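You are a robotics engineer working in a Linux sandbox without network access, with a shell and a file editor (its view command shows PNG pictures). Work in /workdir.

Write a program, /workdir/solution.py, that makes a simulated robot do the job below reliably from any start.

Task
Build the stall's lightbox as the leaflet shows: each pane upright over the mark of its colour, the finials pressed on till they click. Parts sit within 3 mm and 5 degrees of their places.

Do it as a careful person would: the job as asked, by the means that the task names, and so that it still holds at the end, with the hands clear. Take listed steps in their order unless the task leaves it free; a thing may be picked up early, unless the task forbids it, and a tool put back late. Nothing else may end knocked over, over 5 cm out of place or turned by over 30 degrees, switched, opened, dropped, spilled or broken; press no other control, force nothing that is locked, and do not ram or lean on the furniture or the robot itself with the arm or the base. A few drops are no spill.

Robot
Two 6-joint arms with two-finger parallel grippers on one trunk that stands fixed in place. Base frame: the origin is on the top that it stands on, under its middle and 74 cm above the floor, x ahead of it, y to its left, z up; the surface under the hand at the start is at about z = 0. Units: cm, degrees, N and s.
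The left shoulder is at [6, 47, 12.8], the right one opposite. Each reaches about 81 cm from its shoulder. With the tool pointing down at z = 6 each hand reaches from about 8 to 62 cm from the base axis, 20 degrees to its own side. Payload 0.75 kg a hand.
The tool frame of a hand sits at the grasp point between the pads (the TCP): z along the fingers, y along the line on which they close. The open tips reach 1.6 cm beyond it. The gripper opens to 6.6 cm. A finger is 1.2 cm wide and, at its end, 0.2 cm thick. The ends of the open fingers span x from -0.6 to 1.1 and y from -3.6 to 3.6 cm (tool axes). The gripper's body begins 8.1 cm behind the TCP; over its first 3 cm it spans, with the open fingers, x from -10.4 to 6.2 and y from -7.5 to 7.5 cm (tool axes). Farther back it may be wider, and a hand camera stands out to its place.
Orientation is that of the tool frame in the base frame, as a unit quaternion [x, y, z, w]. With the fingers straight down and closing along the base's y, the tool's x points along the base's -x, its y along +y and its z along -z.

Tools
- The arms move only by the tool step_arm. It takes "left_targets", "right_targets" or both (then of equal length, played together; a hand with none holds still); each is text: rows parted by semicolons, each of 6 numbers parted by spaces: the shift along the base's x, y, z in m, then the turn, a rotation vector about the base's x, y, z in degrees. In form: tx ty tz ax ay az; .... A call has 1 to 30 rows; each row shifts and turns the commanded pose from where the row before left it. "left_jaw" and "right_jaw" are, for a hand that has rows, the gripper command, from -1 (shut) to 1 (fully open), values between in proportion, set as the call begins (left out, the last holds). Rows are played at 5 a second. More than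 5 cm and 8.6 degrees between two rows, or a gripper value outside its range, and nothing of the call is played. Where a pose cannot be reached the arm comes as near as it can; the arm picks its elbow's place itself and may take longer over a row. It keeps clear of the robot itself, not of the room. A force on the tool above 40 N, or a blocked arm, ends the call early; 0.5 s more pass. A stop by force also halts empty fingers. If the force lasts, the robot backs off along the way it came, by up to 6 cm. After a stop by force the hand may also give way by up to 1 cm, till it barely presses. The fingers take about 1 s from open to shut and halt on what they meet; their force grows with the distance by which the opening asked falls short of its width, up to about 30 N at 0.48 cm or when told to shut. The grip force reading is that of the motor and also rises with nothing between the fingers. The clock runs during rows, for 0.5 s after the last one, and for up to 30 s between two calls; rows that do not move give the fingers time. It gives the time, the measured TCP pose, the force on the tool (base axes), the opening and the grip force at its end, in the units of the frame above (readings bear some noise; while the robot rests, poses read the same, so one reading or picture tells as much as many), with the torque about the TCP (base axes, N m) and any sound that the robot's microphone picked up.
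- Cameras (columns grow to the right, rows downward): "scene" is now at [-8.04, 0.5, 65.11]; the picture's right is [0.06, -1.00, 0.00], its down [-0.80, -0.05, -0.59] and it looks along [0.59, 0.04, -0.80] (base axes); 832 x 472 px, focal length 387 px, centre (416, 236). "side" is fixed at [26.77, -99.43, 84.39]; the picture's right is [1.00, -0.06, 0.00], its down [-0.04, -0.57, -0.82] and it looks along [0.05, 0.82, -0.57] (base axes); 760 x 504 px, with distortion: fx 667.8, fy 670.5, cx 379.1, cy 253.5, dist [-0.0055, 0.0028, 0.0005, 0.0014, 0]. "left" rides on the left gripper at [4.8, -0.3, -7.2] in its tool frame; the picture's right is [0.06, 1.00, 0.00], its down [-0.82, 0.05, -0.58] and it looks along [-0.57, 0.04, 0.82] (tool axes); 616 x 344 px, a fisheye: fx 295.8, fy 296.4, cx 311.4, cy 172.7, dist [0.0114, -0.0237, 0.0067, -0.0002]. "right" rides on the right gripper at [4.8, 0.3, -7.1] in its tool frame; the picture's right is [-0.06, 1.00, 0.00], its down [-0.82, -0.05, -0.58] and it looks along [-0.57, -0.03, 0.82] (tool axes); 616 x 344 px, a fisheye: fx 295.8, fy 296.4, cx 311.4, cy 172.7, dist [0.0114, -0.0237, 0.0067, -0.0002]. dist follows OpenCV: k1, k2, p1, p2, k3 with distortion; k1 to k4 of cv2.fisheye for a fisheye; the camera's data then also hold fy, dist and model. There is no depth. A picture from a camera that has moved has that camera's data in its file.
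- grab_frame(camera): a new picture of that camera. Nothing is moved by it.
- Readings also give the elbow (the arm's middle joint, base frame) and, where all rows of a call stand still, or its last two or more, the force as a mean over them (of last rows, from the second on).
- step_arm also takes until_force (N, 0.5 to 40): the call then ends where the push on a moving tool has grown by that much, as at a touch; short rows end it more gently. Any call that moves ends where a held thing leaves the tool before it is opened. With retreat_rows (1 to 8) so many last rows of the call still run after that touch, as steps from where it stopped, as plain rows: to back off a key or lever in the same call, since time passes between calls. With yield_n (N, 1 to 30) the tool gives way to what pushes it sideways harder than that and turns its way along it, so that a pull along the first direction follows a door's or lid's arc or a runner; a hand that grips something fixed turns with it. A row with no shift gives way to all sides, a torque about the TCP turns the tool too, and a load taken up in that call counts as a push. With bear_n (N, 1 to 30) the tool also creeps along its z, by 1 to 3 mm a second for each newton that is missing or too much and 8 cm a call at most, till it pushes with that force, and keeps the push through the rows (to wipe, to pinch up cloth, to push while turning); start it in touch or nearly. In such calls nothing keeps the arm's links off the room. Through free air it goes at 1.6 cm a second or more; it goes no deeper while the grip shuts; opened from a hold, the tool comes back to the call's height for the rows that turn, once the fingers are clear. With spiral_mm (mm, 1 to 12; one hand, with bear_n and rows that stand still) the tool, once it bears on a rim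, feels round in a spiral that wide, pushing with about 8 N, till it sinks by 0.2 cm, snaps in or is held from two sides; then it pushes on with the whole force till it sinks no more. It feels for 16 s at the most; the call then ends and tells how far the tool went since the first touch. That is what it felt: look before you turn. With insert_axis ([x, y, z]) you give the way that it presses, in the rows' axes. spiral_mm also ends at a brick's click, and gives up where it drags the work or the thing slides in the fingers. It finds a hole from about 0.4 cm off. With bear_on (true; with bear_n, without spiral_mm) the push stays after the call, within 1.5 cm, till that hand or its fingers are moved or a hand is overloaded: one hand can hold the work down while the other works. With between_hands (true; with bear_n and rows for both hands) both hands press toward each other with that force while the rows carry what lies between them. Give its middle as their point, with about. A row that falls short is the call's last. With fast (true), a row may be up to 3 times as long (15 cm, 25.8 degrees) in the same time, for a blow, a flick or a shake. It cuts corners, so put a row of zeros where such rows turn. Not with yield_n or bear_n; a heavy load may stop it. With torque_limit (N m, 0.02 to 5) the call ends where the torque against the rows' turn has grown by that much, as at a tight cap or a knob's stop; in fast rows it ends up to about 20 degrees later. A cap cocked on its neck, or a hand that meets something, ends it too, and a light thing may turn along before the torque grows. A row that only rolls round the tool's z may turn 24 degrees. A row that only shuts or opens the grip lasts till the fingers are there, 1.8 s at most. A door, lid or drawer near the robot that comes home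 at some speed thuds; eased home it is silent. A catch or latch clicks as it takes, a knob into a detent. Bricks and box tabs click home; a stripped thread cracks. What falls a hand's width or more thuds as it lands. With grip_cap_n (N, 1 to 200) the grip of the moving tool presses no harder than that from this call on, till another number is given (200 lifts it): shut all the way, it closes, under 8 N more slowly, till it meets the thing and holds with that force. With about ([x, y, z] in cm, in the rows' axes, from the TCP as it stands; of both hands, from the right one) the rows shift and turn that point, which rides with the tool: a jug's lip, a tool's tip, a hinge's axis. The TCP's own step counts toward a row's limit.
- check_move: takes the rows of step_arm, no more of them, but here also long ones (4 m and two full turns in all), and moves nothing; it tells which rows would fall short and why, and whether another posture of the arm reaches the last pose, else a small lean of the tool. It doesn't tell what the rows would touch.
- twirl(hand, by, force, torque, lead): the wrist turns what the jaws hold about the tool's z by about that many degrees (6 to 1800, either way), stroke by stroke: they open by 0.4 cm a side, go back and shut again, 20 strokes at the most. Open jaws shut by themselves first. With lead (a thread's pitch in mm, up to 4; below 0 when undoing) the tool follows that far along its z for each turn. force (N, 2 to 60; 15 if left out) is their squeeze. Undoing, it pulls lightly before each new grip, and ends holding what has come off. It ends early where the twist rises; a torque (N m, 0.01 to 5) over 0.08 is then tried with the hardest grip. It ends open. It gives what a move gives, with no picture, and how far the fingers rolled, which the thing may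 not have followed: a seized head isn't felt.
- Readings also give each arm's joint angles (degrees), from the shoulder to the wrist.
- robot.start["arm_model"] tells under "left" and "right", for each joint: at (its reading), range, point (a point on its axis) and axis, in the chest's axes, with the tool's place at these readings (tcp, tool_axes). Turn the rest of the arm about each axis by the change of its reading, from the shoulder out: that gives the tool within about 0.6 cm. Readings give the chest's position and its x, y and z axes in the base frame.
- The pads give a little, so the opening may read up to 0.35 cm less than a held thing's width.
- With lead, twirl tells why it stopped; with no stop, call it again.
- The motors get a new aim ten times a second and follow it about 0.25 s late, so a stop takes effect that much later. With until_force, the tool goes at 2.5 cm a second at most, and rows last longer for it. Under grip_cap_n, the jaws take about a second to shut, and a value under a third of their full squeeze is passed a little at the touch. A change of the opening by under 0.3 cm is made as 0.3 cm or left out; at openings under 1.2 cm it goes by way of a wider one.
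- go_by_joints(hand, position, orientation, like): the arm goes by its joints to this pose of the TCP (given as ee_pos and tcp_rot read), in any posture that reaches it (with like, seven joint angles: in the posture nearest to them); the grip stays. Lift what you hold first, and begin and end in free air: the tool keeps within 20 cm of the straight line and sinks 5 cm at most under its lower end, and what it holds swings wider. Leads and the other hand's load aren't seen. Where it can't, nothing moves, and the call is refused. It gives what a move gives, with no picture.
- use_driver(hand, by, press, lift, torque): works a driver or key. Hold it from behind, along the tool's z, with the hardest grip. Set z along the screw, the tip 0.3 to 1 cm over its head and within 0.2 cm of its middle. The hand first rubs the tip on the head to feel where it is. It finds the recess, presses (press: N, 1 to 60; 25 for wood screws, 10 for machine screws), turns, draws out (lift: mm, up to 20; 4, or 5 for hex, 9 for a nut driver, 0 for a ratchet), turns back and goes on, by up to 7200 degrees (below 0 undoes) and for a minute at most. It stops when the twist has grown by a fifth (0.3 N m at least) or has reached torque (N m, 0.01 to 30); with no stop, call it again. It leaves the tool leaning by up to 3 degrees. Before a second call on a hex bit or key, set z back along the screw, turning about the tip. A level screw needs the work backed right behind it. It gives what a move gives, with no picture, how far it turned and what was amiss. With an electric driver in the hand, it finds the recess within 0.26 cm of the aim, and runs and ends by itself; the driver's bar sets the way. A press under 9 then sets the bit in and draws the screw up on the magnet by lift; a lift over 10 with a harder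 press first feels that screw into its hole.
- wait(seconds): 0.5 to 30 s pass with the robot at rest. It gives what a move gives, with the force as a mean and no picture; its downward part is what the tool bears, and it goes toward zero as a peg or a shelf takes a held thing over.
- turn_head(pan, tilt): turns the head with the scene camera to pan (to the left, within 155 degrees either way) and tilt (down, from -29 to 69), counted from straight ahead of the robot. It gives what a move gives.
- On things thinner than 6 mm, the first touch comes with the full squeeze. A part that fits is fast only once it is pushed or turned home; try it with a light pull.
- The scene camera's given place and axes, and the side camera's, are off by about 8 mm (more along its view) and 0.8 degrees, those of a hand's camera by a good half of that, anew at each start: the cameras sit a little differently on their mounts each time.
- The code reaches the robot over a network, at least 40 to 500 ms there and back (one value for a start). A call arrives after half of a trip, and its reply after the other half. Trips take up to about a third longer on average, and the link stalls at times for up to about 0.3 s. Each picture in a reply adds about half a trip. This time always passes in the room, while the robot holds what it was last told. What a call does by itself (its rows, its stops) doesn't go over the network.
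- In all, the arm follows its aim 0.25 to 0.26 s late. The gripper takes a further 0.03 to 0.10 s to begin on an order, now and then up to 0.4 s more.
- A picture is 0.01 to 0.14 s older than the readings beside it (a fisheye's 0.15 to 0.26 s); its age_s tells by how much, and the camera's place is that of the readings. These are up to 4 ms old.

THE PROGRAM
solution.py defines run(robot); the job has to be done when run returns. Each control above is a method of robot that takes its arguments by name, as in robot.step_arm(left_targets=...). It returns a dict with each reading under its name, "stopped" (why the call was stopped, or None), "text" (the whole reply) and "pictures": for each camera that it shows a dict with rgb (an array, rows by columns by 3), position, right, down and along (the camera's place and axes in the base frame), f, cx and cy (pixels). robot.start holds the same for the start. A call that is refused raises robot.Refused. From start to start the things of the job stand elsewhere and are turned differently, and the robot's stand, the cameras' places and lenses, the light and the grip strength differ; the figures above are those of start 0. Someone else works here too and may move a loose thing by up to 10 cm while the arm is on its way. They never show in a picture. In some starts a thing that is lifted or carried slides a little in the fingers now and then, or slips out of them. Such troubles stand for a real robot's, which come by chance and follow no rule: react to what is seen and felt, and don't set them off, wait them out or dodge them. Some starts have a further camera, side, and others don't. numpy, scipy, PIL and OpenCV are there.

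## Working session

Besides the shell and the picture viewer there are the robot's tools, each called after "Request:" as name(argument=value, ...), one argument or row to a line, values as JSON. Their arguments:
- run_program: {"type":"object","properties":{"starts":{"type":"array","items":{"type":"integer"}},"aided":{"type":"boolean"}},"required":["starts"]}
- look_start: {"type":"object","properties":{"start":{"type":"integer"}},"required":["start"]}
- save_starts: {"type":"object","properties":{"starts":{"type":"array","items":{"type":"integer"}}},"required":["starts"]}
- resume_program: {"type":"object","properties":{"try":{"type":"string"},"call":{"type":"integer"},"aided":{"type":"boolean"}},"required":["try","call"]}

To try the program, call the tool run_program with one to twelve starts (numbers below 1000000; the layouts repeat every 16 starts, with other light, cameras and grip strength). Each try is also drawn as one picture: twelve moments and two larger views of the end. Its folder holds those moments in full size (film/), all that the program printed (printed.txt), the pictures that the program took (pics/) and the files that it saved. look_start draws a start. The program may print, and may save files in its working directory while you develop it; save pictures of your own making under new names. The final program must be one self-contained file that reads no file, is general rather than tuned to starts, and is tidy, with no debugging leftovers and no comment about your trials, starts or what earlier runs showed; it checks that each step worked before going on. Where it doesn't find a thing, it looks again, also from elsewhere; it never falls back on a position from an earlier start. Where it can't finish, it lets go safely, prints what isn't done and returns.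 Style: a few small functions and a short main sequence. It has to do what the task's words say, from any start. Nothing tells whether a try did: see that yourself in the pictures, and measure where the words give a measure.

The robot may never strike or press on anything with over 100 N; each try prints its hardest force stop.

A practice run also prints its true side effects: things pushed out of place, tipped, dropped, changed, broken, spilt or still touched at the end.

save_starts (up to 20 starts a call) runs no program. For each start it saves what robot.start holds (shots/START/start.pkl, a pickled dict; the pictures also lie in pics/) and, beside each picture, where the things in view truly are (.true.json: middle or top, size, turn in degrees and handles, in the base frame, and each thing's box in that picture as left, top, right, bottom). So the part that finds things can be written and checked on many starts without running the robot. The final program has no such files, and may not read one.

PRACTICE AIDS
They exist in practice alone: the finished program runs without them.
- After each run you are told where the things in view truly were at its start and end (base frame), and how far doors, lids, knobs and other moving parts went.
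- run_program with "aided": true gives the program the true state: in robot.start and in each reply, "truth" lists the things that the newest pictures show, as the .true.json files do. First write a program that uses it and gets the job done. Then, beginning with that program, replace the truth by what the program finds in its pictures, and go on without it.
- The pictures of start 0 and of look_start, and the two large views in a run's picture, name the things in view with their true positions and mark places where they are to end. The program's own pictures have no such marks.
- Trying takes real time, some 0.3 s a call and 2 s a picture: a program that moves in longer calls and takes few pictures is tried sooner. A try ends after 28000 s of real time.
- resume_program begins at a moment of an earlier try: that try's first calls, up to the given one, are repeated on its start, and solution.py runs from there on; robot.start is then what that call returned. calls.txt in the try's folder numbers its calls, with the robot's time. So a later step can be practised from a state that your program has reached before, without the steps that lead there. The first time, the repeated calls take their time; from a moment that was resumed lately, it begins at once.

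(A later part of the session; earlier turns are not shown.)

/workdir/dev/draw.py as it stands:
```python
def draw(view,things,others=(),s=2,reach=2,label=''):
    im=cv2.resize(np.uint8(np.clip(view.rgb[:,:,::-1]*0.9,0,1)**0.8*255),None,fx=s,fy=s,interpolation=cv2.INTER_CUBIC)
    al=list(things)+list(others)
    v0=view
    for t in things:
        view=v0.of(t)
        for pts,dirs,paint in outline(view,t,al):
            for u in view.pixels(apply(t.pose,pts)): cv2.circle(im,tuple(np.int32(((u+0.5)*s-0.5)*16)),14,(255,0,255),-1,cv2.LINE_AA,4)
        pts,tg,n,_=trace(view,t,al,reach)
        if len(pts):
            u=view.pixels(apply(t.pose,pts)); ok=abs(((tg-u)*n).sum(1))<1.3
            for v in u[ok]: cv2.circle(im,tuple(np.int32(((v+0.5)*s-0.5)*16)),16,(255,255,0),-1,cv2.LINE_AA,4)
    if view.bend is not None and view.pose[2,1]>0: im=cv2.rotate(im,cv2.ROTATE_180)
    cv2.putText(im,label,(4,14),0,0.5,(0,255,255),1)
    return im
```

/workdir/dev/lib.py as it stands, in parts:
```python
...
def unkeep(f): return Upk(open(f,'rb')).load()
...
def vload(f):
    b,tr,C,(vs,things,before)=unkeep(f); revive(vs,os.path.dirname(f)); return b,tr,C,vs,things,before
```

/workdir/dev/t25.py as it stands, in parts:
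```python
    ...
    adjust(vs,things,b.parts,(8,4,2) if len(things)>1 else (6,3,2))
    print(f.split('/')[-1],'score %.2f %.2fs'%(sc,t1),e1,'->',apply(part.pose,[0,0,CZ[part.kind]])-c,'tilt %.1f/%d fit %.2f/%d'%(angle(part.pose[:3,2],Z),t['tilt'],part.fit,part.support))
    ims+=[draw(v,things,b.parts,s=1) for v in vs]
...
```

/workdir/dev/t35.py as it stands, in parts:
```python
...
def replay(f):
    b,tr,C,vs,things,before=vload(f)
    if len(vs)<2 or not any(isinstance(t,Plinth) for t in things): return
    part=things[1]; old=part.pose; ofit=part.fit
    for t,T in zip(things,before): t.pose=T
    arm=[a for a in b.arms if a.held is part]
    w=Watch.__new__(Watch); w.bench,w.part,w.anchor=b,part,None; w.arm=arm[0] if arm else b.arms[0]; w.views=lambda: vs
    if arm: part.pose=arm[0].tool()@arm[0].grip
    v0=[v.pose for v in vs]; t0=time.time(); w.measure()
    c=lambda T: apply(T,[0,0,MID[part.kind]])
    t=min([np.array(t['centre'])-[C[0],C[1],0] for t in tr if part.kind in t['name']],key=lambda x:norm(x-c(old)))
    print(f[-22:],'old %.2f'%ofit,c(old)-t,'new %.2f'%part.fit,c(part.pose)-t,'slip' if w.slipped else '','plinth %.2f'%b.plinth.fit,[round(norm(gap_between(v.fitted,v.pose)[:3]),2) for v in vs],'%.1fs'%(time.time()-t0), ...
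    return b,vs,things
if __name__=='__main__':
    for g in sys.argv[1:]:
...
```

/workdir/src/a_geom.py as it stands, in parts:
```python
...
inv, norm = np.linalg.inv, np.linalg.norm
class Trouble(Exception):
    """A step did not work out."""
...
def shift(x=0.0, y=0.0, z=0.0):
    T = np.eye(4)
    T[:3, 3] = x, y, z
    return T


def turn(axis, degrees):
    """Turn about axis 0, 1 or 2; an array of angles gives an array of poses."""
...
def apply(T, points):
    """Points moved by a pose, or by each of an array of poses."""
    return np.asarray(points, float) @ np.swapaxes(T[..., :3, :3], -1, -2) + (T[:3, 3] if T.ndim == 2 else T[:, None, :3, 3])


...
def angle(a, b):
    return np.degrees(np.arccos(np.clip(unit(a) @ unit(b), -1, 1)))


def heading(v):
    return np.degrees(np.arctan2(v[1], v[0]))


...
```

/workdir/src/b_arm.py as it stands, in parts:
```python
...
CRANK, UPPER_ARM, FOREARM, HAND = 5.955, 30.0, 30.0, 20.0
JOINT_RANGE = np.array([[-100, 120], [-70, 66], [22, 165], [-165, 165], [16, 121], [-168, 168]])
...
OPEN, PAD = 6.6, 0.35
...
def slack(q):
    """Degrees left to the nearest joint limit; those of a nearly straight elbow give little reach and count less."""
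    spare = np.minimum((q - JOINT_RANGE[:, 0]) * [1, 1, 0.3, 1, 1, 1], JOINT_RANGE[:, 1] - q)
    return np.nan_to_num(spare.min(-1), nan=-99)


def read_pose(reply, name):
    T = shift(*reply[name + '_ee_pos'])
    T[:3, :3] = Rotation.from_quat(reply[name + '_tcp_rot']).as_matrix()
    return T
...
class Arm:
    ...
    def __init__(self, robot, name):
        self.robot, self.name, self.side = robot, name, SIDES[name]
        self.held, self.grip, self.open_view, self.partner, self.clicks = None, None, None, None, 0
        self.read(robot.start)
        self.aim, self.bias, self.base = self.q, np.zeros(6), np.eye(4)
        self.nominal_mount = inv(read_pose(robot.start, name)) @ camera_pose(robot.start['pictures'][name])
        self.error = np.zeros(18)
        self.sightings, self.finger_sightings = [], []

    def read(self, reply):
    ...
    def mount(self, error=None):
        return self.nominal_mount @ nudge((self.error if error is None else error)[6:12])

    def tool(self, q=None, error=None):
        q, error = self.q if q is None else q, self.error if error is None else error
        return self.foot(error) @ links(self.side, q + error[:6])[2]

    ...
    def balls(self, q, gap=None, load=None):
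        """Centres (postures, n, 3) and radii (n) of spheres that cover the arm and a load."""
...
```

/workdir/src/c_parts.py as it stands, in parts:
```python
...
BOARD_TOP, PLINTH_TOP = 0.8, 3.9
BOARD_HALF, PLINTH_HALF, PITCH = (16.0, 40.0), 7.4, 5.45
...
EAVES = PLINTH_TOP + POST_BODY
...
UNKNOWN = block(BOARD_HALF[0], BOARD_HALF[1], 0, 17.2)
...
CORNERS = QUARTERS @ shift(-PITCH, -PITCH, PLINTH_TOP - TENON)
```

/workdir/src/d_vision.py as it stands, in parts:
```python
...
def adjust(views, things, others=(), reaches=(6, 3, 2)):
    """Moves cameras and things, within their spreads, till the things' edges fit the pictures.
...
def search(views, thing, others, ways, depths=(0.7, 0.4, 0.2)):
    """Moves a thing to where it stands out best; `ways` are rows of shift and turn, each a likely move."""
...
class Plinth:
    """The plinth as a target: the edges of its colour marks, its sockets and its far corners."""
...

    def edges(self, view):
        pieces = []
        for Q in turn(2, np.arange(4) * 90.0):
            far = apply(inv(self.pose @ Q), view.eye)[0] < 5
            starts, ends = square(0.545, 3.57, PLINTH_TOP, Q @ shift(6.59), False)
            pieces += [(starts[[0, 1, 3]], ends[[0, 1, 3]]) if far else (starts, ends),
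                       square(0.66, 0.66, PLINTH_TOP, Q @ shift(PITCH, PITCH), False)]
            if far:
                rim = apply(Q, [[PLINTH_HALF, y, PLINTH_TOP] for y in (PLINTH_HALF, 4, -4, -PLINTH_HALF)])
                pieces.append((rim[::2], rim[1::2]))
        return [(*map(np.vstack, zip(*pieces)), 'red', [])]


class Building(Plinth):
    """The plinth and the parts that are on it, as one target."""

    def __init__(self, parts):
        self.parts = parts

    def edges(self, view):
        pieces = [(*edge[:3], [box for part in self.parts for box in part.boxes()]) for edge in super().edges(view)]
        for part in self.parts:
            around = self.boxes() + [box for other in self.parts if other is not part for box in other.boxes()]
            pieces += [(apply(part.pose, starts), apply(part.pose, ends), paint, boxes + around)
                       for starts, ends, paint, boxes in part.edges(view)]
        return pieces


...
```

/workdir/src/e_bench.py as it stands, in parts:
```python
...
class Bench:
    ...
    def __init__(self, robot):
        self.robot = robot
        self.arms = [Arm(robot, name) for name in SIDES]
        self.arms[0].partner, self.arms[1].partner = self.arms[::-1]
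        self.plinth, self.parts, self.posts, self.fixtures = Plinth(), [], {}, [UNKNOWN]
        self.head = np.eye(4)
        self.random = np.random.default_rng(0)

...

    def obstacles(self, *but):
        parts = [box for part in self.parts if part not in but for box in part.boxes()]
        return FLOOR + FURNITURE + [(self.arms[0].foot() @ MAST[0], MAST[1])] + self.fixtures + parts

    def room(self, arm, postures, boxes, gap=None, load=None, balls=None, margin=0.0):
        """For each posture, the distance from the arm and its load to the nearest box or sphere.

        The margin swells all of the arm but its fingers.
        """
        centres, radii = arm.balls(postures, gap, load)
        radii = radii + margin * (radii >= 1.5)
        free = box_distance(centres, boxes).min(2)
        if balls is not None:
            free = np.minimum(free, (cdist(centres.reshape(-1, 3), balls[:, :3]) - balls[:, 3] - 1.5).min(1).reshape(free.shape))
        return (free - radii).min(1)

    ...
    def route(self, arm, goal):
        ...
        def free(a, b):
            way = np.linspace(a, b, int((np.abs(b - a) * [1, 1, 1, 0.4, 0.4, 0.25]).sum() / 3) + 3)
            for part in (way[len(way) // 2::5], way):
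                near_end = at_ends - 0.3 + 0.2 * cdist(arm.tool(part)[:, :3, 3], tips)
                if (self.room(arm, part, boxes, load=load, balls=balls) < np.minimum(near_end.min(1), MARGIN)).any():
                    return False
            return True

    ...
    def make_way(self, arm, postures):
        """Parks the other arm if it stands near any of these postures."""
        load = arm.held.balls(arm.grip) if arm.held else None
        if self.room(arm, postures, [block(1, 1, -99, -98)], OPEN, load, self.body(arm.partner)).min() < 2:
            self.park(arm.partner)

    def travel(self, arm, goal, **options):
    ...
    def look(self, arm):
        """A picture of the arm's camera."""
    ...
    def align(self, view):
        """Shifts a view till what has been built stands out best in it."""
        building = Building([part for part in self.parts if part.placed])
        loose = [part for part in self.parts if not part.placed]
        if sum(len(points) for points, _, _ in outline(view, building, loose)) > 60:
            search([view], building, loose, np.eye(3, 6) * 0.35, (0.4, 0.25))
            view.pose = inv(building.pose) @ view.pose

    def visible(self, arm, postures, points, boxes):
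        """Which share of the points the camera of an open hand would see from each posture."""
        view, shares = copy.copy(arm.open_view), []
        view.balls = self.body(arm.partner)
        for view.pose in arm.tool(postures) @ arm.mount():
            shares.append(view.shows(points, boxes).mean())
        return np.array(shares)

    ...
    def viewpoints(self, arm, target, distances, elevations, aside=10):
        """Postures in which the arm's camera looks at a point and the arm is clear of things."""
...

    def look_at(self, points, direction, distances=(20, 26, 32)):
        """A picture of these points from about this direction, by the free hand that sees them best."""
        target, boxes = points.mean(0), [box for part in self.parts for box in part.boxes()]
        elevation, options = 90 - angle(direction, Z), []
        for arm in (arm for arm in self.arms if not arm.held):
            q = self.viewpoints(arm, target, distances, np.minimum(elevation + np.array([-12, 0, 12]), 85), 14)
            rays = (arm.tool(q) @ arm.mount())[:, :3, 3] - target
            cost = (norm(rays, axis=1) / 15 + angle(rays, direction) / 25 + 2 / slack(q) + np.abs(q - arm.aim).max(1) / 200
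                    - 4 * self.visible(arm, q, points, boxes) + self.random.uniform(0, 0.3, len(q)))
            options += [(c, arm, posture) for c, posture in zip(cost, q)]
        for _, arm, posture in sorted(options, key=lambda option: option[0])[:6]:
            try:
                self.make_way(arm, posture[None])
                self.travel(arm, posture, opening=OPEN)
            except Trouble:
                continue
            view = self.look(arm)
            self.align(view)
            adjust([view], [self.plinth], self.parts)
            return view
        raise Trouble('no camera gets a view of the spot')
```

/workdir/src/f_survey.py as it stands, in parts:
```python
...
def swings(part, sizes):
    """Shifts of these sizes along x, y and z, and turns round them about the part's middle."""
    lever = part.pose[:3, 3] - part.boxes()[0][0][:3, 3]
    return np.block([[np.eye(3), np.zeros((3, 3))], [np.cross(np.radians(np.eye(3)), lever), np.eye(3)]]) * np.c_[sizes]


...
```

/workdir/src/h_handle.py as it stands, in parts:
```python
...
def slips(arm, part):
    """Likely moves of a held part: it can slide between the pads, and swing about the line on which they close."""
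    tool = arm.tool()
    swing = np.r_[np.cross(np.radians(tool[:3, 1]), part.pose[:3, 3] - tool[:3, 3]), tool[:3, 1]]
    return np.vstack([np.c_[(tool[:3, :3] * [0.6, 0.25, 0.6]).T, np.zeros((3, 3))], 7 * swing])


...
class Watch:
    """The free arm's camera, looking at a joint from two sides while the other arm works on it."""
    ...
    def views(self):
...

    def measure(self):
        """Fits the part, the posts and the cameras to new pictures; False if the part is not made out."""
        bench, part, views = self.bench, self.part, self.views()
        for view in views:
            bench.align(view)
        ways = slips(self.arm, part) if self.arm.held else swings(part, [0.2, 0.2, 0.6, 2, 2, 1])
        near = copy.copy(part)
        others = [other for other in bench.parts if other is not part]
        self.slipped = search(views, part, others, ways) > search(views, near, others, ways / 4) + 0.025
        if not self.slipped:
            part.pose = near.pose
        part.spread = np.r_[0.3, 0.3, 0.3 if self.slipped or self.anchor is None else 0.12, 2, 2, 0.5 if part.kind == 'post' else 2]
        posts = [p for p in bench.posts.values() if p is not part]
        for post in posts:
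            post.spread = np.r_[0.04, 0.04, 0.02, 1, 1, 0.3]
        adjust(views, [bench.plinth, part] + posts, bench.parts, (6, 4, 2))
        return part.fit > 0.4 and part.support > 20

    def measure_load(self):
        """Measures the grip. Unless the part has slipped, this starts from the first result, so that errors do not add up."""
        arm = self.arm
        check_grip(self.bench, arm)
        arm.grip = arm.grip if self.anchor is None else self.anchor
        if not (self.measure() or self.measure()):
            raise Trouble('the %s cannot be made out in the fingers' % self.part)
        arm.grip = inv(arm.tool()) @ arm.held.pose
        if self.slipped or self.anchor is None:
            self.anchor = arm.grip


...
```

```bash
cd /workdir && cat > dev/t37.py <<'E'
exec(open('/workdir/dev/lib.py').read())
for s in (48,49,50,52,57):
    print(s)
    for f in sorted(glob.glob('/workdir/runs/030_start%d/v*.pkl'%s))[25::3]:
        b,tr,C,(vs,things,before)=unkeep(f)
        if len(vs)<2 or len(b.posts)<4: continue
        T=[np.array(t['centre'])-[C[0],C[1],0] for t in tr if 'post' in t['name']]
        row=[]
        for k in range(4):
            p=b.posts[k].pose; top=apply(p,[0,0,15.2])[:2]-CORNERS[k][:2,3]; mid=apply(p,[0,0,8.05]); t=min(T,key=lambda x:norm(x-mid))
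            row.append('%5.2f %5.2f (%4.1f %4.1f)'%(*top,*(2*(t[:2]-CORNERS[k][:2,3]))))
        print('  ',f[-15:],' | '.join(row))
E
python3 dev/t37.py
```

```text
48
   8/v029_pane.pkl  0.07 -0.17 (-0.1 -0.1) |  0.15 -0.09 ( 0.1 -0.1) |  0.16  0.03 ( 0.1  0.1) |  0.04 -0.07 (-0.1  0.1)
   8/v032_pane.pkl  0.64 -0.25 (-0.1 -0.1) |  0.21 -0.15 ( 0.1 -0.1) |  0.29  0.02 ( 0.1  0.1) | -0.14  0.22 (-0.3  0.3)
   8/v035_pane.pkl  0.09 -0.18 (-0.1 -0.1) |  0.15 -0.04 ( 0.1 -0.1) |  0.40  0.06 ( 0.1  0.1) | -0.01 -0.01 (-0.3  0.1)
   8/v038_pane.pkl  0.03 -0.07 (-0.1 -0.1) |  0.20 -0.08 ( 0.1 -0.1) |  0.45  0.11 ( 0.1  0.1) | -0.01  0.13 (-0.1  0.3)
   8/v041_pane.pkl  0.64 -0.27 (-0.1 -0.1) |  0.12  0.06 ( 0.1 -0.1) |  0.36  0.15 ( 0.1  0.1) |  0.00  0.05 (-0.1  0.1)
   8/v044_pane.pkl  0.09 -0.09 (-0.1 -0.1) |  0.22 -0.03 ( 0.1 -0.1) |  0.63 -0.01 ( 0.1  0.1) |  0.24 -0.01 (-0.1  0.1)
   8/v047_pane.pkl  0.02 -0.09 (-0.1 -0.1) |  0.22 -0.05 ( 0.1 -0.1) |  0.87 -0.03 ( 0.1  0.1) |  0.11  0.02 (-0.1  0.1)
   8/v050_pane.pkl -0.13 -0.08 (-0.1 -0.1) | -0.03 -0.15 ( 0.1 -0.1) |  0.47 -0.03 ( 0.1  0.1) |  0.05  0.15 (-0.1  0.1)
   8/v053_pane.pkl -0.18 -0.01 (-0.1 -0.1) | -0.06 -0.05 ( 0.1 -0.1) | -0.06  0.04 ( 0.1  0.1) |  0.06  0.25 (-0.1  0.1)
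   8/v056_pane.pkl -0.20 -0.11 (-0.1 -0.1) | -0.03 -0.07 ( 0.1 -0.1) | -0.02  0.12 ( 0.1  0.1) | -0.11  0.14 (-0.1  0.1)
   8/v059_pane.pkl -0.23  0.09 (-0.1 -0.1) |  0.05  0.01 ( 0.1 -0.1) |  0.14  0.16 ( 0.1  0.1) | -0.03  0.10 (-0.1  0.1)
49
   9/v029_pane.pkl  0.02 -0.14 (-0.1 -0.1) |  0.07 -0.11 ( 0.1 -0.1) |  0.38  0.03 ( 0.1  0.1) |  0.01 -0.08 (-0.1  0.1)
   9/v032_pane.pkl  0.03 -0.18 (-0.1 -0.1) |  0.15 -0.23 ( 0.1 -0.1) |  0.45 -0.05 ( 0.1  0.1) | -0.07 -0.09 (-0.1  0.1)
   9/v038_pane.pkl -0.15 -0.29 (-0.1 -0.1) |  0.08 -0.20 ( 0.1 -0.1) |  0.01  0.09 ( 0.1  0.1) | -0.18 -0.06 (-0.1  0.1)
   9/v041_pane.pkl -0.46  0.31 (-0.1 -0.1) | -0.05 -0.12 ( 0.1 -0.1) | -0.12  0.15 ( 0.1  0.1) | -0.41  0.31 (-0.1  0.1)
   9/v044_pane.pkl -0.45  0.47 (-0.1 -0.1) | -0.12 -0.14 ( 0.1 -0.1) | -0.15 -0.05 ( 0.1  0.1) |  0.50  0.24 (-0.1  0.1)
   9/v047_pane.pkl -0.09 -0.15 (-0.1 -0.1) |  0.05 -0.10 ( 0.1 -0.1) | -0.07  0.02 ( 0.1  0.1) |  0.13  0.20 (-0.1  0.1)
   9/v053_pane.pkl  0.16 -0.04 (-0.1 -0.1) |  0.14 -0.05 ( 0.1 -0.1) |  0.18  0.14 ( 0.1  0.1) |  0.08  0.06 (-0.1  0.1)
   9/v056_pane.pkl  0.10 -0.07 (-0.1 -0.1) |  0.17 -0.03 ( 0.1 -0.1) |  0.15  0.15 ( 0.1  0.1) |  0.04  0.04 (-0.1  0.1)
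   9/v059_roof.pkl  0.19 -0.32 (-0.1 -0.1) |  0.05 -0.08 ( 0.1 -0.1) |  0.25  0.28 ( 0.1  0.1) |  0.12 -0.04 (-0.1  0.1)
   v062_finial.pkl  0.23 -0.42 (-0.1 -0.1) |  0.33 -0.17 ( 0.1 -0.1) |  0.25  0.12 ( 0.1  0.1) |  0.16 -0.23 (-0.1  0.1)
   v065_finial.pkl  0.43 -0.51 (-0.1 -0.1) |  0.37 -0.25 ( 0.1 -0.1) |  0.25  0.12 ( 0.1  0.1) |  0.50 -0.26 (-0.1  0.1)
   v068_finial.pkl  0.29 -0.34 (-0.1 -0.1) |  0.47 -0.24 ( 0.1 -0.1) |  0.25  0.12 ( 0.1  0.1) |  0.44 -0.38 (-0.1  0.1)
   v071_finial.pkl  0.26 -0.42 (-0.1 -0.1) |  0.35 -0.35 ( 0.1 -0.1) |  0.25  0.12 ( 0.1  0.1) |  0.43 -0.19 (-0.1  0.1)
   v074_finial.pkl -0.14 -0.11 (-0.1 -0.1) |  0.32 -0.01 ( 0.1 -0.1) |  0.06  0.17 ( 0.1  0.1) |  0.43 -0.19 (-0.1  0.1)
50
   0/v029_pane.pkl -0.09 -0.30 (-0.1 -0.3) |  0.02 -0.13 ( 0.1 -0.1) |  0.11 -0.01 ( 0.1  0.1) | -0.03 -0.12 (-0.1  0.1)
   0/v035_pane.pkl  0.08  0.09 (-0.1 -0.1) |  0.09 -0.10 ( 0.1 -0.1) |  0.12  0.22 ( 0.1  0.1) |  0.02  0.05 (-0.1  0.1)
   0/v041_pane.pkl  0.05 -0.33 ( 0.1 -0.1) |  0.14 -0.31 ( 0.1 -0.1) |  0.13 -0.09 ( 0.1  0.1) | -0.01 -0.07 (-0.1  0.1)
   0/v047_pane.pkl -0.17 -0.62 (-0.1 -0.1) | -0.21  0.08 ( 0.1 -0.1) |  0.01  0.18 ( 0.1  0.1) | -0.31  0.24 (-0.1  0.1)
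   0/v050_pane.pkl -0.07 -0.71 (-0.1 -0.5) |  0.15 -0.11 ( 0.1 -0.7) | -0.01  0.26 ( 0.3  0.1) | -0.56  0.32 (-0.1  0.1)
   0/v053_pane.pkl -0.04 -0.32 (-0.1 -0.1) |  0.08 -0.05 ( 0.1 -0.1) | -0.04  0.01 ( 0.1  0.1) | -0.05  0.11 (-0.1  0.1)
   0/v056_pane.pkl -0.05 -0.19 (-0.1 -0.1) | -0.07  0.15 ( 0.1 -0.1) | -0.04 -0.03 ( 0.1 -0.1) |  0.04  0.23 (-0.1  0.1)
   0/v059_roof.pkl  0.09  0.00 (-0.1 -0.1) | -0.12 -0.34 ( 0.1 -0.1) |  0.08  0.02 ( 0.1  0.1) | -0.07  0.25 (-0.1  0.1)
   0/v062_roof.pkl -0.09 -0.26 (-0.1 -0.1) | -0.02 -0.38 ( 0.1 -0.3) |  0.05 -0.00 ( 0.1  0.1) | -0.07  0.10 (-0.1  0.1)
   v068_finial.pkl -0.09 -0.26 (-0.1 -0.1) | -0.12 -0.38 ( 0.1 -0.3) | -0.13 -0.16 ( 0.1  0.1) | -0.30 -0.28 (-0.1  0.1)
   v074_finial.pkl  0.07 -0.56 (-0.1 -0.1) | -0.25 -1.13 ( 0.3  0.3) | -0.04 -0.22 ( 0.1  0.3) | -0.37 -0.31 (-0.1  0.1)
   v077_finial.pkl  0.07 -0.56 ( 0.1  0.1) | -0.75 -2.08 ( 0.5  0.5) | -0.20 -0.29 ( 0.3  0.5) | -0.10 -0.67 (-0.1  0.3)
   v080_finial.pkl  0.07 -0.56 ( 0.1  0.1) | -0.87 -3.26 ( 0.5  0.5) | -0.32 -0.10 ( 0.3  0.5) |  0.13 -1.23 (-0.1  0.3)
   v083_finial.pkl  0.07 -0.56 (-0.1 -0.1) | -0.71 -3.93 ( 0.1  0.1) |  0.09 -0.12 ( 0.1  0.3) |  0.15 -1.02 (-0.1  0.1)
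   v086_finial.pkl  0.06 -0.61 (-0.1 -0.1) | -1.43 -3.84 ( 0.1  0.1) | -0.20  0.11 ( 0.1  0.3) |  0.04 -0.71 (-0.1  0.1)
   v089_finial.pkl  0.30 -0.69 (-0.1 -0.1) | -1.89 -4.56 ( 0.1  0.1) | -0.26  0.17 ( 0.1  0.3) |  0.05 -0.60 (-0.1  0.1)
52
   2/v029_pane.pkl  0.03 -0.12 (-0.1 -0.1) |  0.05 -0.00 ( 0.1 -0.1) |  0.03  0.08 ( 0.1  0.1) |  0.03  0.01 (-0.1  0.1)
   2/v032_pane.pkl  0.01 -0.13 (-0.1 -0.1) | -0.04 -0.03 ( 0.1 -0.1) |  0.04  0.07 ( 0.1  0.1) | -0.01  0.04 (-0.1  0.1)
   2/v035_pane.pkl  0.17 -0.08 (-0.1 -0.1) |  0.22 -0.06 ( 0.1 -0.1) |  0.03 -0.03 ( 0.1  0.1) | -0.13 -0.16 (-0.1  0.1)
   2/v038_pane.pkl  0.04 -0.22 (-0.3 -0.3) |  0.32 -0.13 ( 0.1 -0.1) |  0.28 -0.15 ( 0.1  0.1) | -0.12  0.37 (-0.1  0.9)
   2/v041_pane.pkl  0.16 -0.10 (-0.1 -0.1) |  0.33 -0.18 ( 0.1 -0.1) |  0.20 -0.01 ( 0.1  0.1) |  0.14  0.07 (-0.1  0.1)
   2/v047_pane.pkl  0.07 -0.16 (-0.1 -0.1) |  0.20 -0.11 ( 0.1 -0.1) |  0.28  0.06 ( 0.1  0.1) |  0.07 -0.02 (-0.1  0.1)
   2/v050_pane.pkl -0.17 -0.17 (-0.1 -0.1) |  0.09 -0.12 ( 0.1 -0.1) |  0.16  0.07 ( 0.1  0.1) | -0.09 -0.05 (-0.1  0.1)
   2/v053_pane.pkl -0.04 -0.23 (-0.1 -0.1) |  0.25 -0.19 ( 0.1 -0.1) |  0.21  0.03 ( 0.1  0.1) | -0.05 -0.07 (-0.1  0.1)
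   2/v056_pane.pkl  0.11  0.03 (-0.1 -0.1) |  0.29  0.31 ( 0.1 -0.1) |  0.10 -0.22 ( 0.1  0.1) |  0.02  0.13 (-0.1  0.1)
   2/v062_roof.pkl  0.26 -0.13 (-0.1 -0.1) | -0.21  0.26 ( 0.1 -0.1) |  0.00  0.21 ( 0.1  0.1) | -0.02  0.08 (-0.1  0.1)
   v065_finial.pkl  0.28 -0.11 (-0.1 -0.1) |  0.12  0.03 ( 0.1 -0.1) |  0.24  0.28 ( 0.1  0.1) | -0.06 -0.11 (-0.1  0.1)
   v068_finial.pkl  0.20 -0.22 (-0.1 -0.1) | -0.01 -0.12 ( 0.1 -0.1) |  0.25  0.29 ( 0.1  0.1) | -0.04 -0.05 (-0.1  0.1)
   v071_finial.pkl -0.12 -0.08 (-0.1 -0.1) | -0.13 -0.52 ( 0.1 -0.1) | -0.01  0.27 ( 0.1  0.1) | -0.04 -0.05 (-0.1  0.1)
   v074_finial.pkl -0.37  0.05 (-0.3 -0.1) | -0.40 -0.88 (-0.1 -0.5) | -0.21  0.24 ( 0.1 -0.1) | -0.10 -0.07 (-0.1  0.1)
   v077_finial.pkl -0.68 -0.66 (-0.3 -1.1) | -0.56 -1.18 (-0.3 -1.3) | -0.35  0.38 ( 0.1 -0.9) | -0.10 -0.07 (-0.3 -0.7)
57
   7/v032_pane.pkl  0.03 -0.17 (-0.1 -0.1) |  0.38 -0.42 ( 0.1 -0.1) |  0.04 -0.07 ( 0.1  0.1) | -0.01 -0.03 (-0.1  0.1)
   7/v038_pane.pkl  0.07 -0.08 (-0.1 -0.1) |  0.17 -0.13 ( 0.1 -0.1) |  0.19 -0.02 ( 0.1  0.1) |  0.08 -0.05 (-0.1  0.1)
   7/v044_pane.pkl -0.06 -0.14 (-0.1 -0.1) |  0.14 -0.29 ( 0.1 -0.1) |  0.03  0.04 ( 0.1  0.1) | -0.18 -0.03 (-0.1  0.1)
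   7/v050_pane.pkl  0.11 -0.19 (-0.1 -0.1) |  0.10 -0.23 ( 0.1 -0.1) |  0.03  0.22 ( 0.1  0.1) |  0.08  0.02 (-0.1  0.1)
   7/v056_roof.pkl  0.35 -0.33 (-0.1 -0.1) |  0.03 -0.08 ( 0.1 -0.1) | -0.04 -0.08 ( 0.1  0.3) |  0.26 -0.08 (-0.1  0.1)
   v059_finial.pkl  0.32 -0.52 (-0.1 -0.1) |  0.34 -0.41 ( 0.1 -0.1) | -0.07  0.33 ( 0.1  0.1) |  0.08 -0.16 (-0.1  0.1)
   v062_finial.pkl  0.32 -0.52 (-0.1 -0.1) |  0.54 -0.65 ( 0.1 -0.1) |  0.29  1.12 ( 0.1  0.1) |  0.13 -0.19 (-0.1  0.1)
   v065_finial.pkl  0.17 -0.29 (-0.1 -0.1) |  0.58 -1.15 ( 0.1 -0.3) |  0.33  1.23 ( 0.1  0.1) |  0.21 -0.13 (-0.1  0.1)
   v068_finial.pkl  0.17 -0.29 (-0.1 -0.1) |  0.52 -0.49 ( 0.1 -0.1) |  0.31  1.06 ( 0.1  0.1) |  0.21 -0.21 (-0.1  0.1)
   v071_finial.pkl  0.17 -0.29 (-0.1 -0.1) |  0.66 -1.12 ( 0.3 -0.3) |  0.23  0.72 ( 0.1  0.1) |  0.33 -0.36 (-0.1  0.1)
   v074_finial.pkl  0.17 -0.29 (-0.1 -0.1) |  0.68 -1.09 ( 0.1 -0.1) |  0.24  0.92 ( 0.1  0.1) |  0.23 -0.53 (-0.1  0.1)
   v080_finial.pkl  0.44 -0.26 (-0.1 -0.1) |  0.85 -0.88 ( 0.1 -0.1) |  0.27  1.04 ( 0.1  0.1) |  0.23 -0.63 (-0.1  0.1)
```

```bash
cd /workdir && cp -r src src_030 && python3 - <<'E'
import re
def sub(f,a,b,n=1):
    s=open('src/'+f).read(); assert s.count(a)>=1,(f,a); open('src/'+f,'w').write(s.replace(a,b) if n==0 else s.replace(a,b,n))
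# arm
sub('b_arm.py','''    """Degrees left to the nearest joint limit; those of a nearly straight elbow give little reach and count less."""
    spare = np.minimum((q - JOINT_RANGE[:, 0]) * [1, 1, 0.3, 1, 1, 1], JOINT_RANGE[:, 1] - q)
    return np.nan_to_num(spare.min(-1), nan=-99)''','''    """Degrees left to the nearest joint limit; those of a nearly straight elbow give little reach and count less.

    The wrist also has to keep off the axis round which the shoulder swings.
    """
    spare = np.minimum((q - JOINT_RANGE[:, 0]) * [1, 1, 0.3, 1, 1, 1], JOINT_RANGE[:, 1] - q)
    lean, bend = np.radians(q[..., 1]), np.radians(q[..., 2])
    off_axis = UPPER_ARM * np.sin(lean) + CRANK * np.cos(lean) + FOREARM * np.sin(lean + bend)
    return np.nan_to_num(np.minimum(spare.min(-1), 2 * (off_axis - 8)), nan=-99)''')
sub('b_arm.py','''        self.held, self.grip, self.open_view, self.partner, self.clicks = None, None, None, None, 0
''','''        self.held, self.grip, self.open_view, self.partner = None, None, None, None
        self.at_work, self.clicks = False, 0
''')
# bench
sub('e_bench.py','''        self.plinth, self.parts, self.posts, self.fixtures = Plinth(), [], {}, [UNKNOWN]
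''','''        self.plinth, self.parts, self.lost, self.fixtures = Plinth(), [], [], [UNKNOWN]
''')
sub('e_bench.py','''    def obstacles(self, *but):''','''    def building(self, *but):
        return Building([part for part in self.parts if part.placed and part not in but])

    def loose(self):
        return [part for part in self.parts if not part.placed]

    def obstacles(self, *but):''')
sub('e_bench.py','''        centres, radii = arm.balls(postures, gap, load)
        radii = radii + margin''','''        if len(postures) > 60:
            return np.concatenate([self.room(arm, postures[k:k + 60], boxes, gap, load, balls, margin)
                                   for k in range(0, len(postures), 60)])
        centres, radii = arm.balls(postures, gap, load)
        radii = radii + margin''')
sub('e_bench.py','''            for part in (way[len(way) // 2::5], way):
''','''            if slack(way).min() < min(slack(a), slack(b), 0) - 0.5:
                return False
            for part in (way[len(way) // 2::5], way):
''')
sub('e_bench.py','''        building = Building([part for part in self.parts if part.placed])
        loose = [part for part in self.parts if not part.placed]
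''','''        building, loose = self.building(), self.loose()
''')
s=open('src/e_bench.py').read()
i=s.index('    def look_at(')
s=s[:i]+'''    def look_at(self, points, direction, distances, arms):
        """A picture of these points from about this direction, by the one of these arms that sees them best."""
        target, boxes = points.mean(0), [box for part in self.parts for box in part.boxes()]
        elevations, options = np.minimum(90 - angle(direction, Z) + np.array([-12, 0, 12]), 85), []
        for arm in (arm for arm in arms if not arm.held):
            q = self.viewpoints(arm, target, distances, elevations, 14)
            rays = (arm.tool(q) @ arm.mount())[:, :3, 3] - target
            cost = (norm(rays, axis=1) / 15 + angle(rays, direction) / 25 + 2 / slack(q) + np.abs(q - arm.aim).max(1) / 200
                    - 4 * self.visible(arm, q, points, boxes) + self.random.uniform(0, 0.3, len(q)))
            options += [(c, arm, posture) for c, posture in zip(cost, q)]
        for _, arm, posture in sorted(options, key=lambda option: option[0])[:6]:
            with contextlib.suppress(Trouble):
                self.make_way(arm, posture[None])
                self.travel(arm, posture, opening=OPEN)
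                return self.look(arm)
        raise Trouble('no camera gets a view of the spot')

    def inspect(self, points, direction, distances):
        """A list with a picture of these points, its pose fitted to what has been built; empty if none is to be had."""
        try:
            view = self.look_at(points, direction, distances, self.arms)
        except Trouble:
            return []
        self.align(view)
        adjust([view], [self.building()], self.loose())
        return [view]
'''
open('src/e_bench.py','w').write(s)
# vision
sub('d_vision.py','''    def edges(self, view):
        pieces = [(*edge[:3], [box for part in self.parts for box in part.boxes()]) for edge in super().edges(view)]
        for part in self.parts:
            around = self.boxes() + [box for other in self.parts if other is not part for box in other.boxes()]
''','''    def boxes(self, *but):
        return super().boxes() + [box for part in self.parts if part not in but for box in part.boxes()]

    def edges(self, view):
        pieces = [(*edge[:3], self.boxes()[1:]) for edge in super().edges(view)]
        for part in (part for part in self.parts if part.kind in ('post', 'roof')):
            around = self.boxes(part)
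''')
sub('d_vision.py','"""The plinth and the parts that are on it, as one target."""','"""The plinth and the parts that are on it, as one target; only posts and roof add edges to it."""')
E
cat > dev/t38.py <<'E'
# replay measures with a rigid nominal building
exec(open('/workdir/dev/lib.py').read())
MID={'post':8.05,'pane':6.25,'roof':2.7,'finial':1.3,'candle':3.35}
def nominalise(b):
    for k,p in b.posts.items(): p.pose=CORNERS[k]
    for p in b.parts:
        if p.placed and p.kind in('roof','pane'):
            yaw=90*round(heading(p.pose[:,0])/90)
            p.pose=shift(z=EAVES) if p.kind=='roof' else shift(*(PITCH*np.round(p.pose[:2,3]/PITCH)),PLINTH_TOP)@turn(2,yaw)
def load(f):
    b,tr,C,vs,things,before=vload(f)
    if len(vs)<2 or not any(isinstance(t,Plinth) for t in things): return
    part=things[1]; old=part.pose; ofit=part.fit
    for t,T in zip(things,before): t.pose=T
    nominalise(b)
    arm=[a for a in b.arms if a.held is part]
    if arm: part.pose=arm[0].tool()@arm[0].grip
    c=lambda T: apply(T,[0,0,MID[part.kind]])
    t=min([t for t in tr if part.kind in t['name']],key=lambda t:norm(np.array(t['centre'])-[C[0],C[1],0]-c(old)))
    return b,vs,part,arm[0] if arm else None,old,ofit,c,np.array(t['centre'])-[C[0],C[1],0],t,tr,C
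def replay(f):
    r=load(f)
    if not r: return
    b,vs,part,arm,old,ofit,c,t,tt,tr,C=r
    w=Watch.__new__(Watch); w.bench,w.part,w.anchor=b,part,None; w.arm=arm or b.arms[0]; w.views=lambda: vs
    t0=time.time(); w.measure()
    print(f[-22:],'H' if arm else ' ','z %.1f'%t[2],'old %.2f'%ofit,c(old)-t,'new %.2f/%d'%(part.fit,part.support),c(part.pose)-t,'tilt %.1f/%d'%(angle(part.pose[:3,2],Z),tt['tilt']),'slip' if w.slipped else '','%.1fs'%(time.time()-t0),flush=True)
    return b,vs,part,c(old)-t,c(part.pose)-t
if __name__=='__main__':
    R=[]
    for g in sys.argv[1:]:
        for f in sorted(glob.glob('/workdir/runs/'+g)):
            r=replay(f)
            if r: R.append(r[3:])
    R=np.array(R); print('median old',np.median(abs(R[:,0]),0),'new',np.median(abs(R[:,1]),0),'p90 old',np.percentile(abs(R[:,0]),90,axis=0),'new',np.percentile(abs(R[:,1]),90,axis=0))
E
python3 - <<'E'
s=open('/workdir/src/h_handle.py').read()
i=s.index('    def measure(self):'); j=s.index('    def measure_load')
s=s[:i]+'''    def measure(self):
        """Fits the part and the cameras to new pictures; False if the part is not made out."""
        bench, part = self.bench, self.part
        self.seen = views = self.views()
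        for view in views:
            bench.align(view)
        ways = slips(self.arm, part) if self.arm.held else swings(part, [0.2, 0.2, 0.6, 2, 2, 1])
        near = copy.copy(part)
        others = [other for other in bench.parts if other is not part]
        self.slipped = search(views, part, others, ways) > search(views, near, others, ways / 4) + 0.025
        if not self.slipped:
            part.pose = near.pose
        rise, spin = 0.3 if self.slipped or self.anchor is None else 0.12, 0.5 if part.kind == 'post' else 2
        part.spread = np.r_[0.3, 0.3, rise, 2, 2, spin]
        adjust(views, [bench.building(), part], bench.loose(), (6, 4, 2))
        return part.fit > 0.4 and part.support > 20

'''+s[j:]
open('/workdir/src/h_handle.py','w').write(s)
E
(python3 dev/t38.py '030_start49/v*finial.pkl' '030_start52/v*finial.pkl' > /tmp/a.txt & python3 dev/t38.py '030_start57/v*finial.pkl' '030_start50/v0[67][0-3,7-9]*finial.pkl' > /tmp/b.txt; wait); cat /tmp/a.txt /tmp/b.txt
```

```text
tart49/v062_finial.pkl H z 20.8 old 0.55 [ 0.18 -0.14  0.06] new 0.60/49 [-0.2  -0.1  -0.14] tilt 4.6/3 slip 0.7s
tart49/v063_finial.pkl H z 19.9 old 0.58 [ 0.14 -0.44 -0.01] new 0.58/44 [-0.08 -0.18 -0.2 ] tilt 1.0/1 slip 0.4s
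tart49/v064_finial.pkl H z 19.2 old 0.34 [ 0.31 -0.28 -0.02] new 0.39/29 [-0.15 -0.24 -0.25] tilt 2.0/1 slip 0.4s
tart49/v065_finial.pkl H z 19.0 old 0.45 [0.54 0.13 0.18] new 0.52/37 [-0.13 -0.13 -0.23] tilt 1.6/1 slip 0.4s
tart49/v066_finial.pkl H z 19.8 old 0.35 [ 0.33 -0.29 -0.08] new 0.38/30 [ 0.01 -0.05 -0.28] tilt 5.5/3 slip 0.4s
tart49/v067_finial.pkl H z 19.7 old 0.49 [ 0.49 -0.25 -0.27] new 0.47/35 [ 0.03 -0.03 -0.29] tilt 5.7/3 slip 0.4s
tart49/v068_finial.pkl H z 20.7 old 0.56 [ 0.39 -0.27  0.01] new 0.59/48 [-0.19 -0.11 -0.2 ] tilt 1.6/1 slip 0.4s
tart49/v069_finial.pkl H z 20.1 old 0.65 [ 0.33 -0.38 -0.05] new 0.62/48 [ 0.02 -0.12 -0.35] tilt 2.8/1 slip 0.4s
tart49/v070_finial.pkl H z 18.8 old 0.33 [ 0.28 -0.33  0.  ] new 0.30/21 [-0.04 -0.33 -0.21] tilt 1.9/1  0.3s
tart49/v071_finial.pkl H z 18.7 old 0.33 [ 0.47  0.38 -0.  ] new 0.29/24 [ 0.14  0.62 -0.04] tilt 3.5/1 slip 0.3s
tart49/v072_finial.pkl H z 20.7 old 0.58 [ 0.25 -0.06 -0.02] new 0.59/43 [-0.13 -0.13 -0.16] tilt 3.4/2 slip 0.3s
tart49/v073_finial.pkl H z 20.2 old 0.72 [ 0.23 -0.17  0.03] new 0.68/48 [-0.11 -0.07 -0.11] tilt 0.8/1 slip 0.4s
tart49/v074_finial.pkl H z 18.8 old 0.46 [ 0.14 -0.05 -0.17] new 0.43/30 [-0.14 -0.05 -0.38] tilt 1.0/2 slip 0.3s
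tart49/v075_finial.pkl   z 18.7 old 0.59 [ 0.37 -0.03 -0.15] new 0.52/44 [-0.01  0.01 -0.23] tilt 2.8/0 slip 0.4s
tart52/v065_finial.pkl H z 20.6 old 0.59 [ 0.18  0.11 -0.02] new 0.56/44 [ 0.02  0.01 -0.07] tilt 2.7/2  0.3s
tart52/v066_finial.pkl H z 19.8 old 0.60 [0.07 0.13 0.12] new 0.55/41 [ 0.06 -0.01 -0.09] tilt 1.0/2 slip 0.4s
tart52/v067_finial.pkl H z 18.7 old 0.54 [ 0.11 -0.15 -0.15] new 0.39/27 [ 0.07 -0.03 -0.14] tilt 3.2/2 slip 0.3s
tart52/v068_finial.pkl   z 18.7 old 0.62 [-0.    0.    0.02] new 0.54/53 [-0.01  0.02 -0.14] tilt 2.2/0  0.3s
tart52/v071_finial.pkl H z 21.4 old 0.69 [ 0.29  0.04 -0.23] new 0.65/52 [ 0.03 -0.05 -0.22] tilt 2.1/2 slip 0.4s
tart52/v072_finial.pkl H z 21.2 old 0.51 [ 0.19 -0.07 -0.53] new 0.50/40 [ 0.04  0.13 -0.26] tilt 0.3/3  0.4s
tart52/v073_finial.pkl H z 21.2 old 0.62 [ 0.1  -0.04 -0.21] new 0.55/41 [-0.02  0.11 -0.22] tilt 5.4/6 slip 0.3s
tart52/v074_finial.pkl H z 21.2 old 0.49 [ 0.08  0.15 -0.31] new 0.39/32 [-0.01  0.26 -0.21] tilt 1.0/3  0.4s
tart52/v075_finial.pkl H z 21.2 old 0.58 [ 0.09  0.21 -0.06] new 0.51/38 [ 0.18  0.43 -0.21] tilt 2.0/2  0.3s
tart52/v076_finial.pkl H z 18.6 old 0.27 [ 0.31 -0.25  1.04] new 0.24/22 [0.46 0.17 1.89] tilt 3.6/5 slip 0.4s
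tart52/v077_finial.pkl H z 20.8 old 0.59 [ 0.14  0.19 -0.06] new 0.43/43 [ 0.31  1.02 -0.18] tilt 8.0/18 slip 0.4s
median old [0.23 0.15 0.06] new [0.07 0.11 0.21] p90 old [0.44 0.36 0.29] new [0.2  0.39 0.33]
tart57/v059_finial.pkl H z 20.6 old 0.71 [ 0.25 -0.34 -0.02] new 0.63/43 [ 0.01 -0.24 -0.19] tilt 3.9/3 slip 0.7s
tart57/v060_finial.pkl H z 19.9 old 0.59 [ 0.2  -0.28 -0.02] new 0.57/40 [-0.09 -0.19 -0.25] tilt 2.5/1  0.4s
tart57/v061_finial.pkl H z 18.7 old 0.50 [ 0.22 -0.13 -0.12] new 0.39/26 [ 0.09 -0.18 -0.38] tilt 1.4/2  0.4s
tart57/v062_finial.pkl H z 20.3 old 0.65 [ 0.22 -0.18 -0.08] new 0.62/43 [ 0.07 -0.25 -0.25] tilt 3.8/2 slip 0.4s
tart57/v063_finial.pkl H z 20.6 old 0.67 [ 0.3  -0.4   0.02] new 0.63/41 [ 0.09 -0.3  -0.24] tilt 2.5/2 slip 0.3s
tart57/v064_finial.pkl H z 18.8 old 0.38 [ 0.19 -0.23 -0.07] new 0.39/25 [ 0.08 -0.12 -0.44] tilt 0.5/2  0.3s
tart57/v065_finial.pkl H z 18.8 old 0.40 [ 0.27 -0.03 -0.18] new 0.35/23 [ 0.12 -0.12 -0.48] tilt 1.4/2 slip 0.3s
tart57/v066_finial.pkl H z 20.3 old 0.63 [ 0.11 -0.3  -0.19] new 0.54/36 [-0.03 -0.17 -0.32] tilt 1.8/3  0.3s
tart57/v067_finial.pkl H z 20.3 old 0.58 [ 0.18 -0.21  0.1 ] new 0.59/41 [-0.03 -0.17 -0.19] tilt 1.9/3  0.3s
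tart57/v068_finial.pkl H z 20.6 old 0.67 [ 0.2  -0.11  0.02] new 0.69/45 [-0.07 -0.12 -0.22] tilt 1.2/1 slip 0.3s
tart57/v069_finial.pkl H z 18.8 old 0.38 [ 0.21  0.3  -0.18] new 0.33/21 [-0.03  0.13 -0.46] tilt 1.0/2  0.3s
tart57/v070_finial.pkl H z 18.8 old 0.42 [ 0.11  0.1  -0.22] new 0.29/20 [-0.01 -0.04 -0.37] tilt 0.9/2  0.3s
tart57/v071_finial.pkl H z 20.3 old 0.56 [ 0.19 -0.28 -0.07] new 0.58/39 [ 0.02 -0.13 -0.27] tilt 1.8/3 slip 0.3s
tart57/v072_finial.pkl H z 20.5 old 0.56 [ 0.26 -0.3  -0.03] new 0.61/42 [-0.05 -0.1  -0.24] tilt 3.8/2 slip 0.3s
tart57/v073_finial.pkl H z 20.5 old 0.58 [ 0.15 -0.27 -0.23] new 0.65/43 [-0.03 -0.17 -0.27] tilt 1.9/2 slip 0.3s
tart57/v074_finial.pkl H z 18.8 old 0.64 [-0.04 -0.09  0.01] new 0.64/41 [-0.09 -0.03 -0.13] tilt 1.3/3 slip 0.3s
tart57/v075_finial.pkl   z 18.6 old 0.71 [-0.03 -0.25 -0.11] new 0.68/52 [-0.11  0.16 -0.14] tilt 0.7/0  0.3s
tart57/v078_finial.pkl H z 20.6 old 0.44 [ 0.22  0.05 -0.06] new 0.34/28 [ 0.1   0.3  -0.18] tilt 4.1/1  0.4s
tart57/v079_finial.pkl H z 20.3 old 0.56 [0.35 0.02 0.09] new 0.33/24 [ 0.22 -0.24 -0.33] tilt 3.2/0  0.4s
tart57/v080_finial.pkl H z 18.7 old 0.46 [0.32 0.32 0.03] new 0.49/36 [-0.12  0.46  0.01] tilt 2.1/1  0.4s
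tart57/v081_finial.pkl   z 18.6 old 0.65 [ 0.18  0.22 -0.01] new 0.68/57 [-0.05  0.2  -0.09] tilt 1.3/0  0.4s
tart50/v067_finial.pkl H z 21.1 old 0.75 [-0.07 -0.24  0.24] new 0.66/52 [ 0.03  0.11 -0.12] tilt 2.9/1  0.4s
tart50/v068_finial.pkl H z 19.7 old 0.59 [-0.15 -0.34  0.04] new 0.57/44 [ 0.01 -0.   -0.22] tilt 1.9/1  0.4s
tart50/v069_finial.pkl H z 18.8 old 0.57 [-0.1  -0.28 -0.15] new 0.45/34 [ 0.11  0.13 -0.37] tilt 4.0/2 slip 0.3s
tart50/v070_finial.pkl   z 18.7 old 0.48 [-0.01 -0.18  0.02] new 0.56/48 [ 0.07  0.19 -0.22] tilt 1.1/0  0.4s
tart50/v073_finial.pkl H z 21.4 old 0.60 [-0.06 -0.19  0.11] new 0.55/46 [-0.02 -0.03 -0.24] tilt 4.0/1 slip 0.3s
tart50/v077_finial.pkl H z 21.0 old 0.36 [ 0.28  0.   -0.75] new 0.29/24 [ 0.08  0.18 -0.96] tilt 6.5/51 slip 0.3s
tart50/v078_finial.pkl H z 21.0 old 0.35 [ 0.09 -0.12 -0.68] new 0.28/24 [ 0.13  0.33 -1.09] tilt 2.2/51 slip 0.3s
tart50/v079_finial.pkl H z 21.0 old 0.40 [ 0.14 -0.24 -0.7 ] new 0.33/27 [ 0.13  0.23 -1.02] tilt 1.5/51 slip 0.3s
median old [0.19 0.23 0.09] new [0.07 0.17 0.25] p90 old [0.28 0.33 0.33] new [0.12 0.3  0.58]
```

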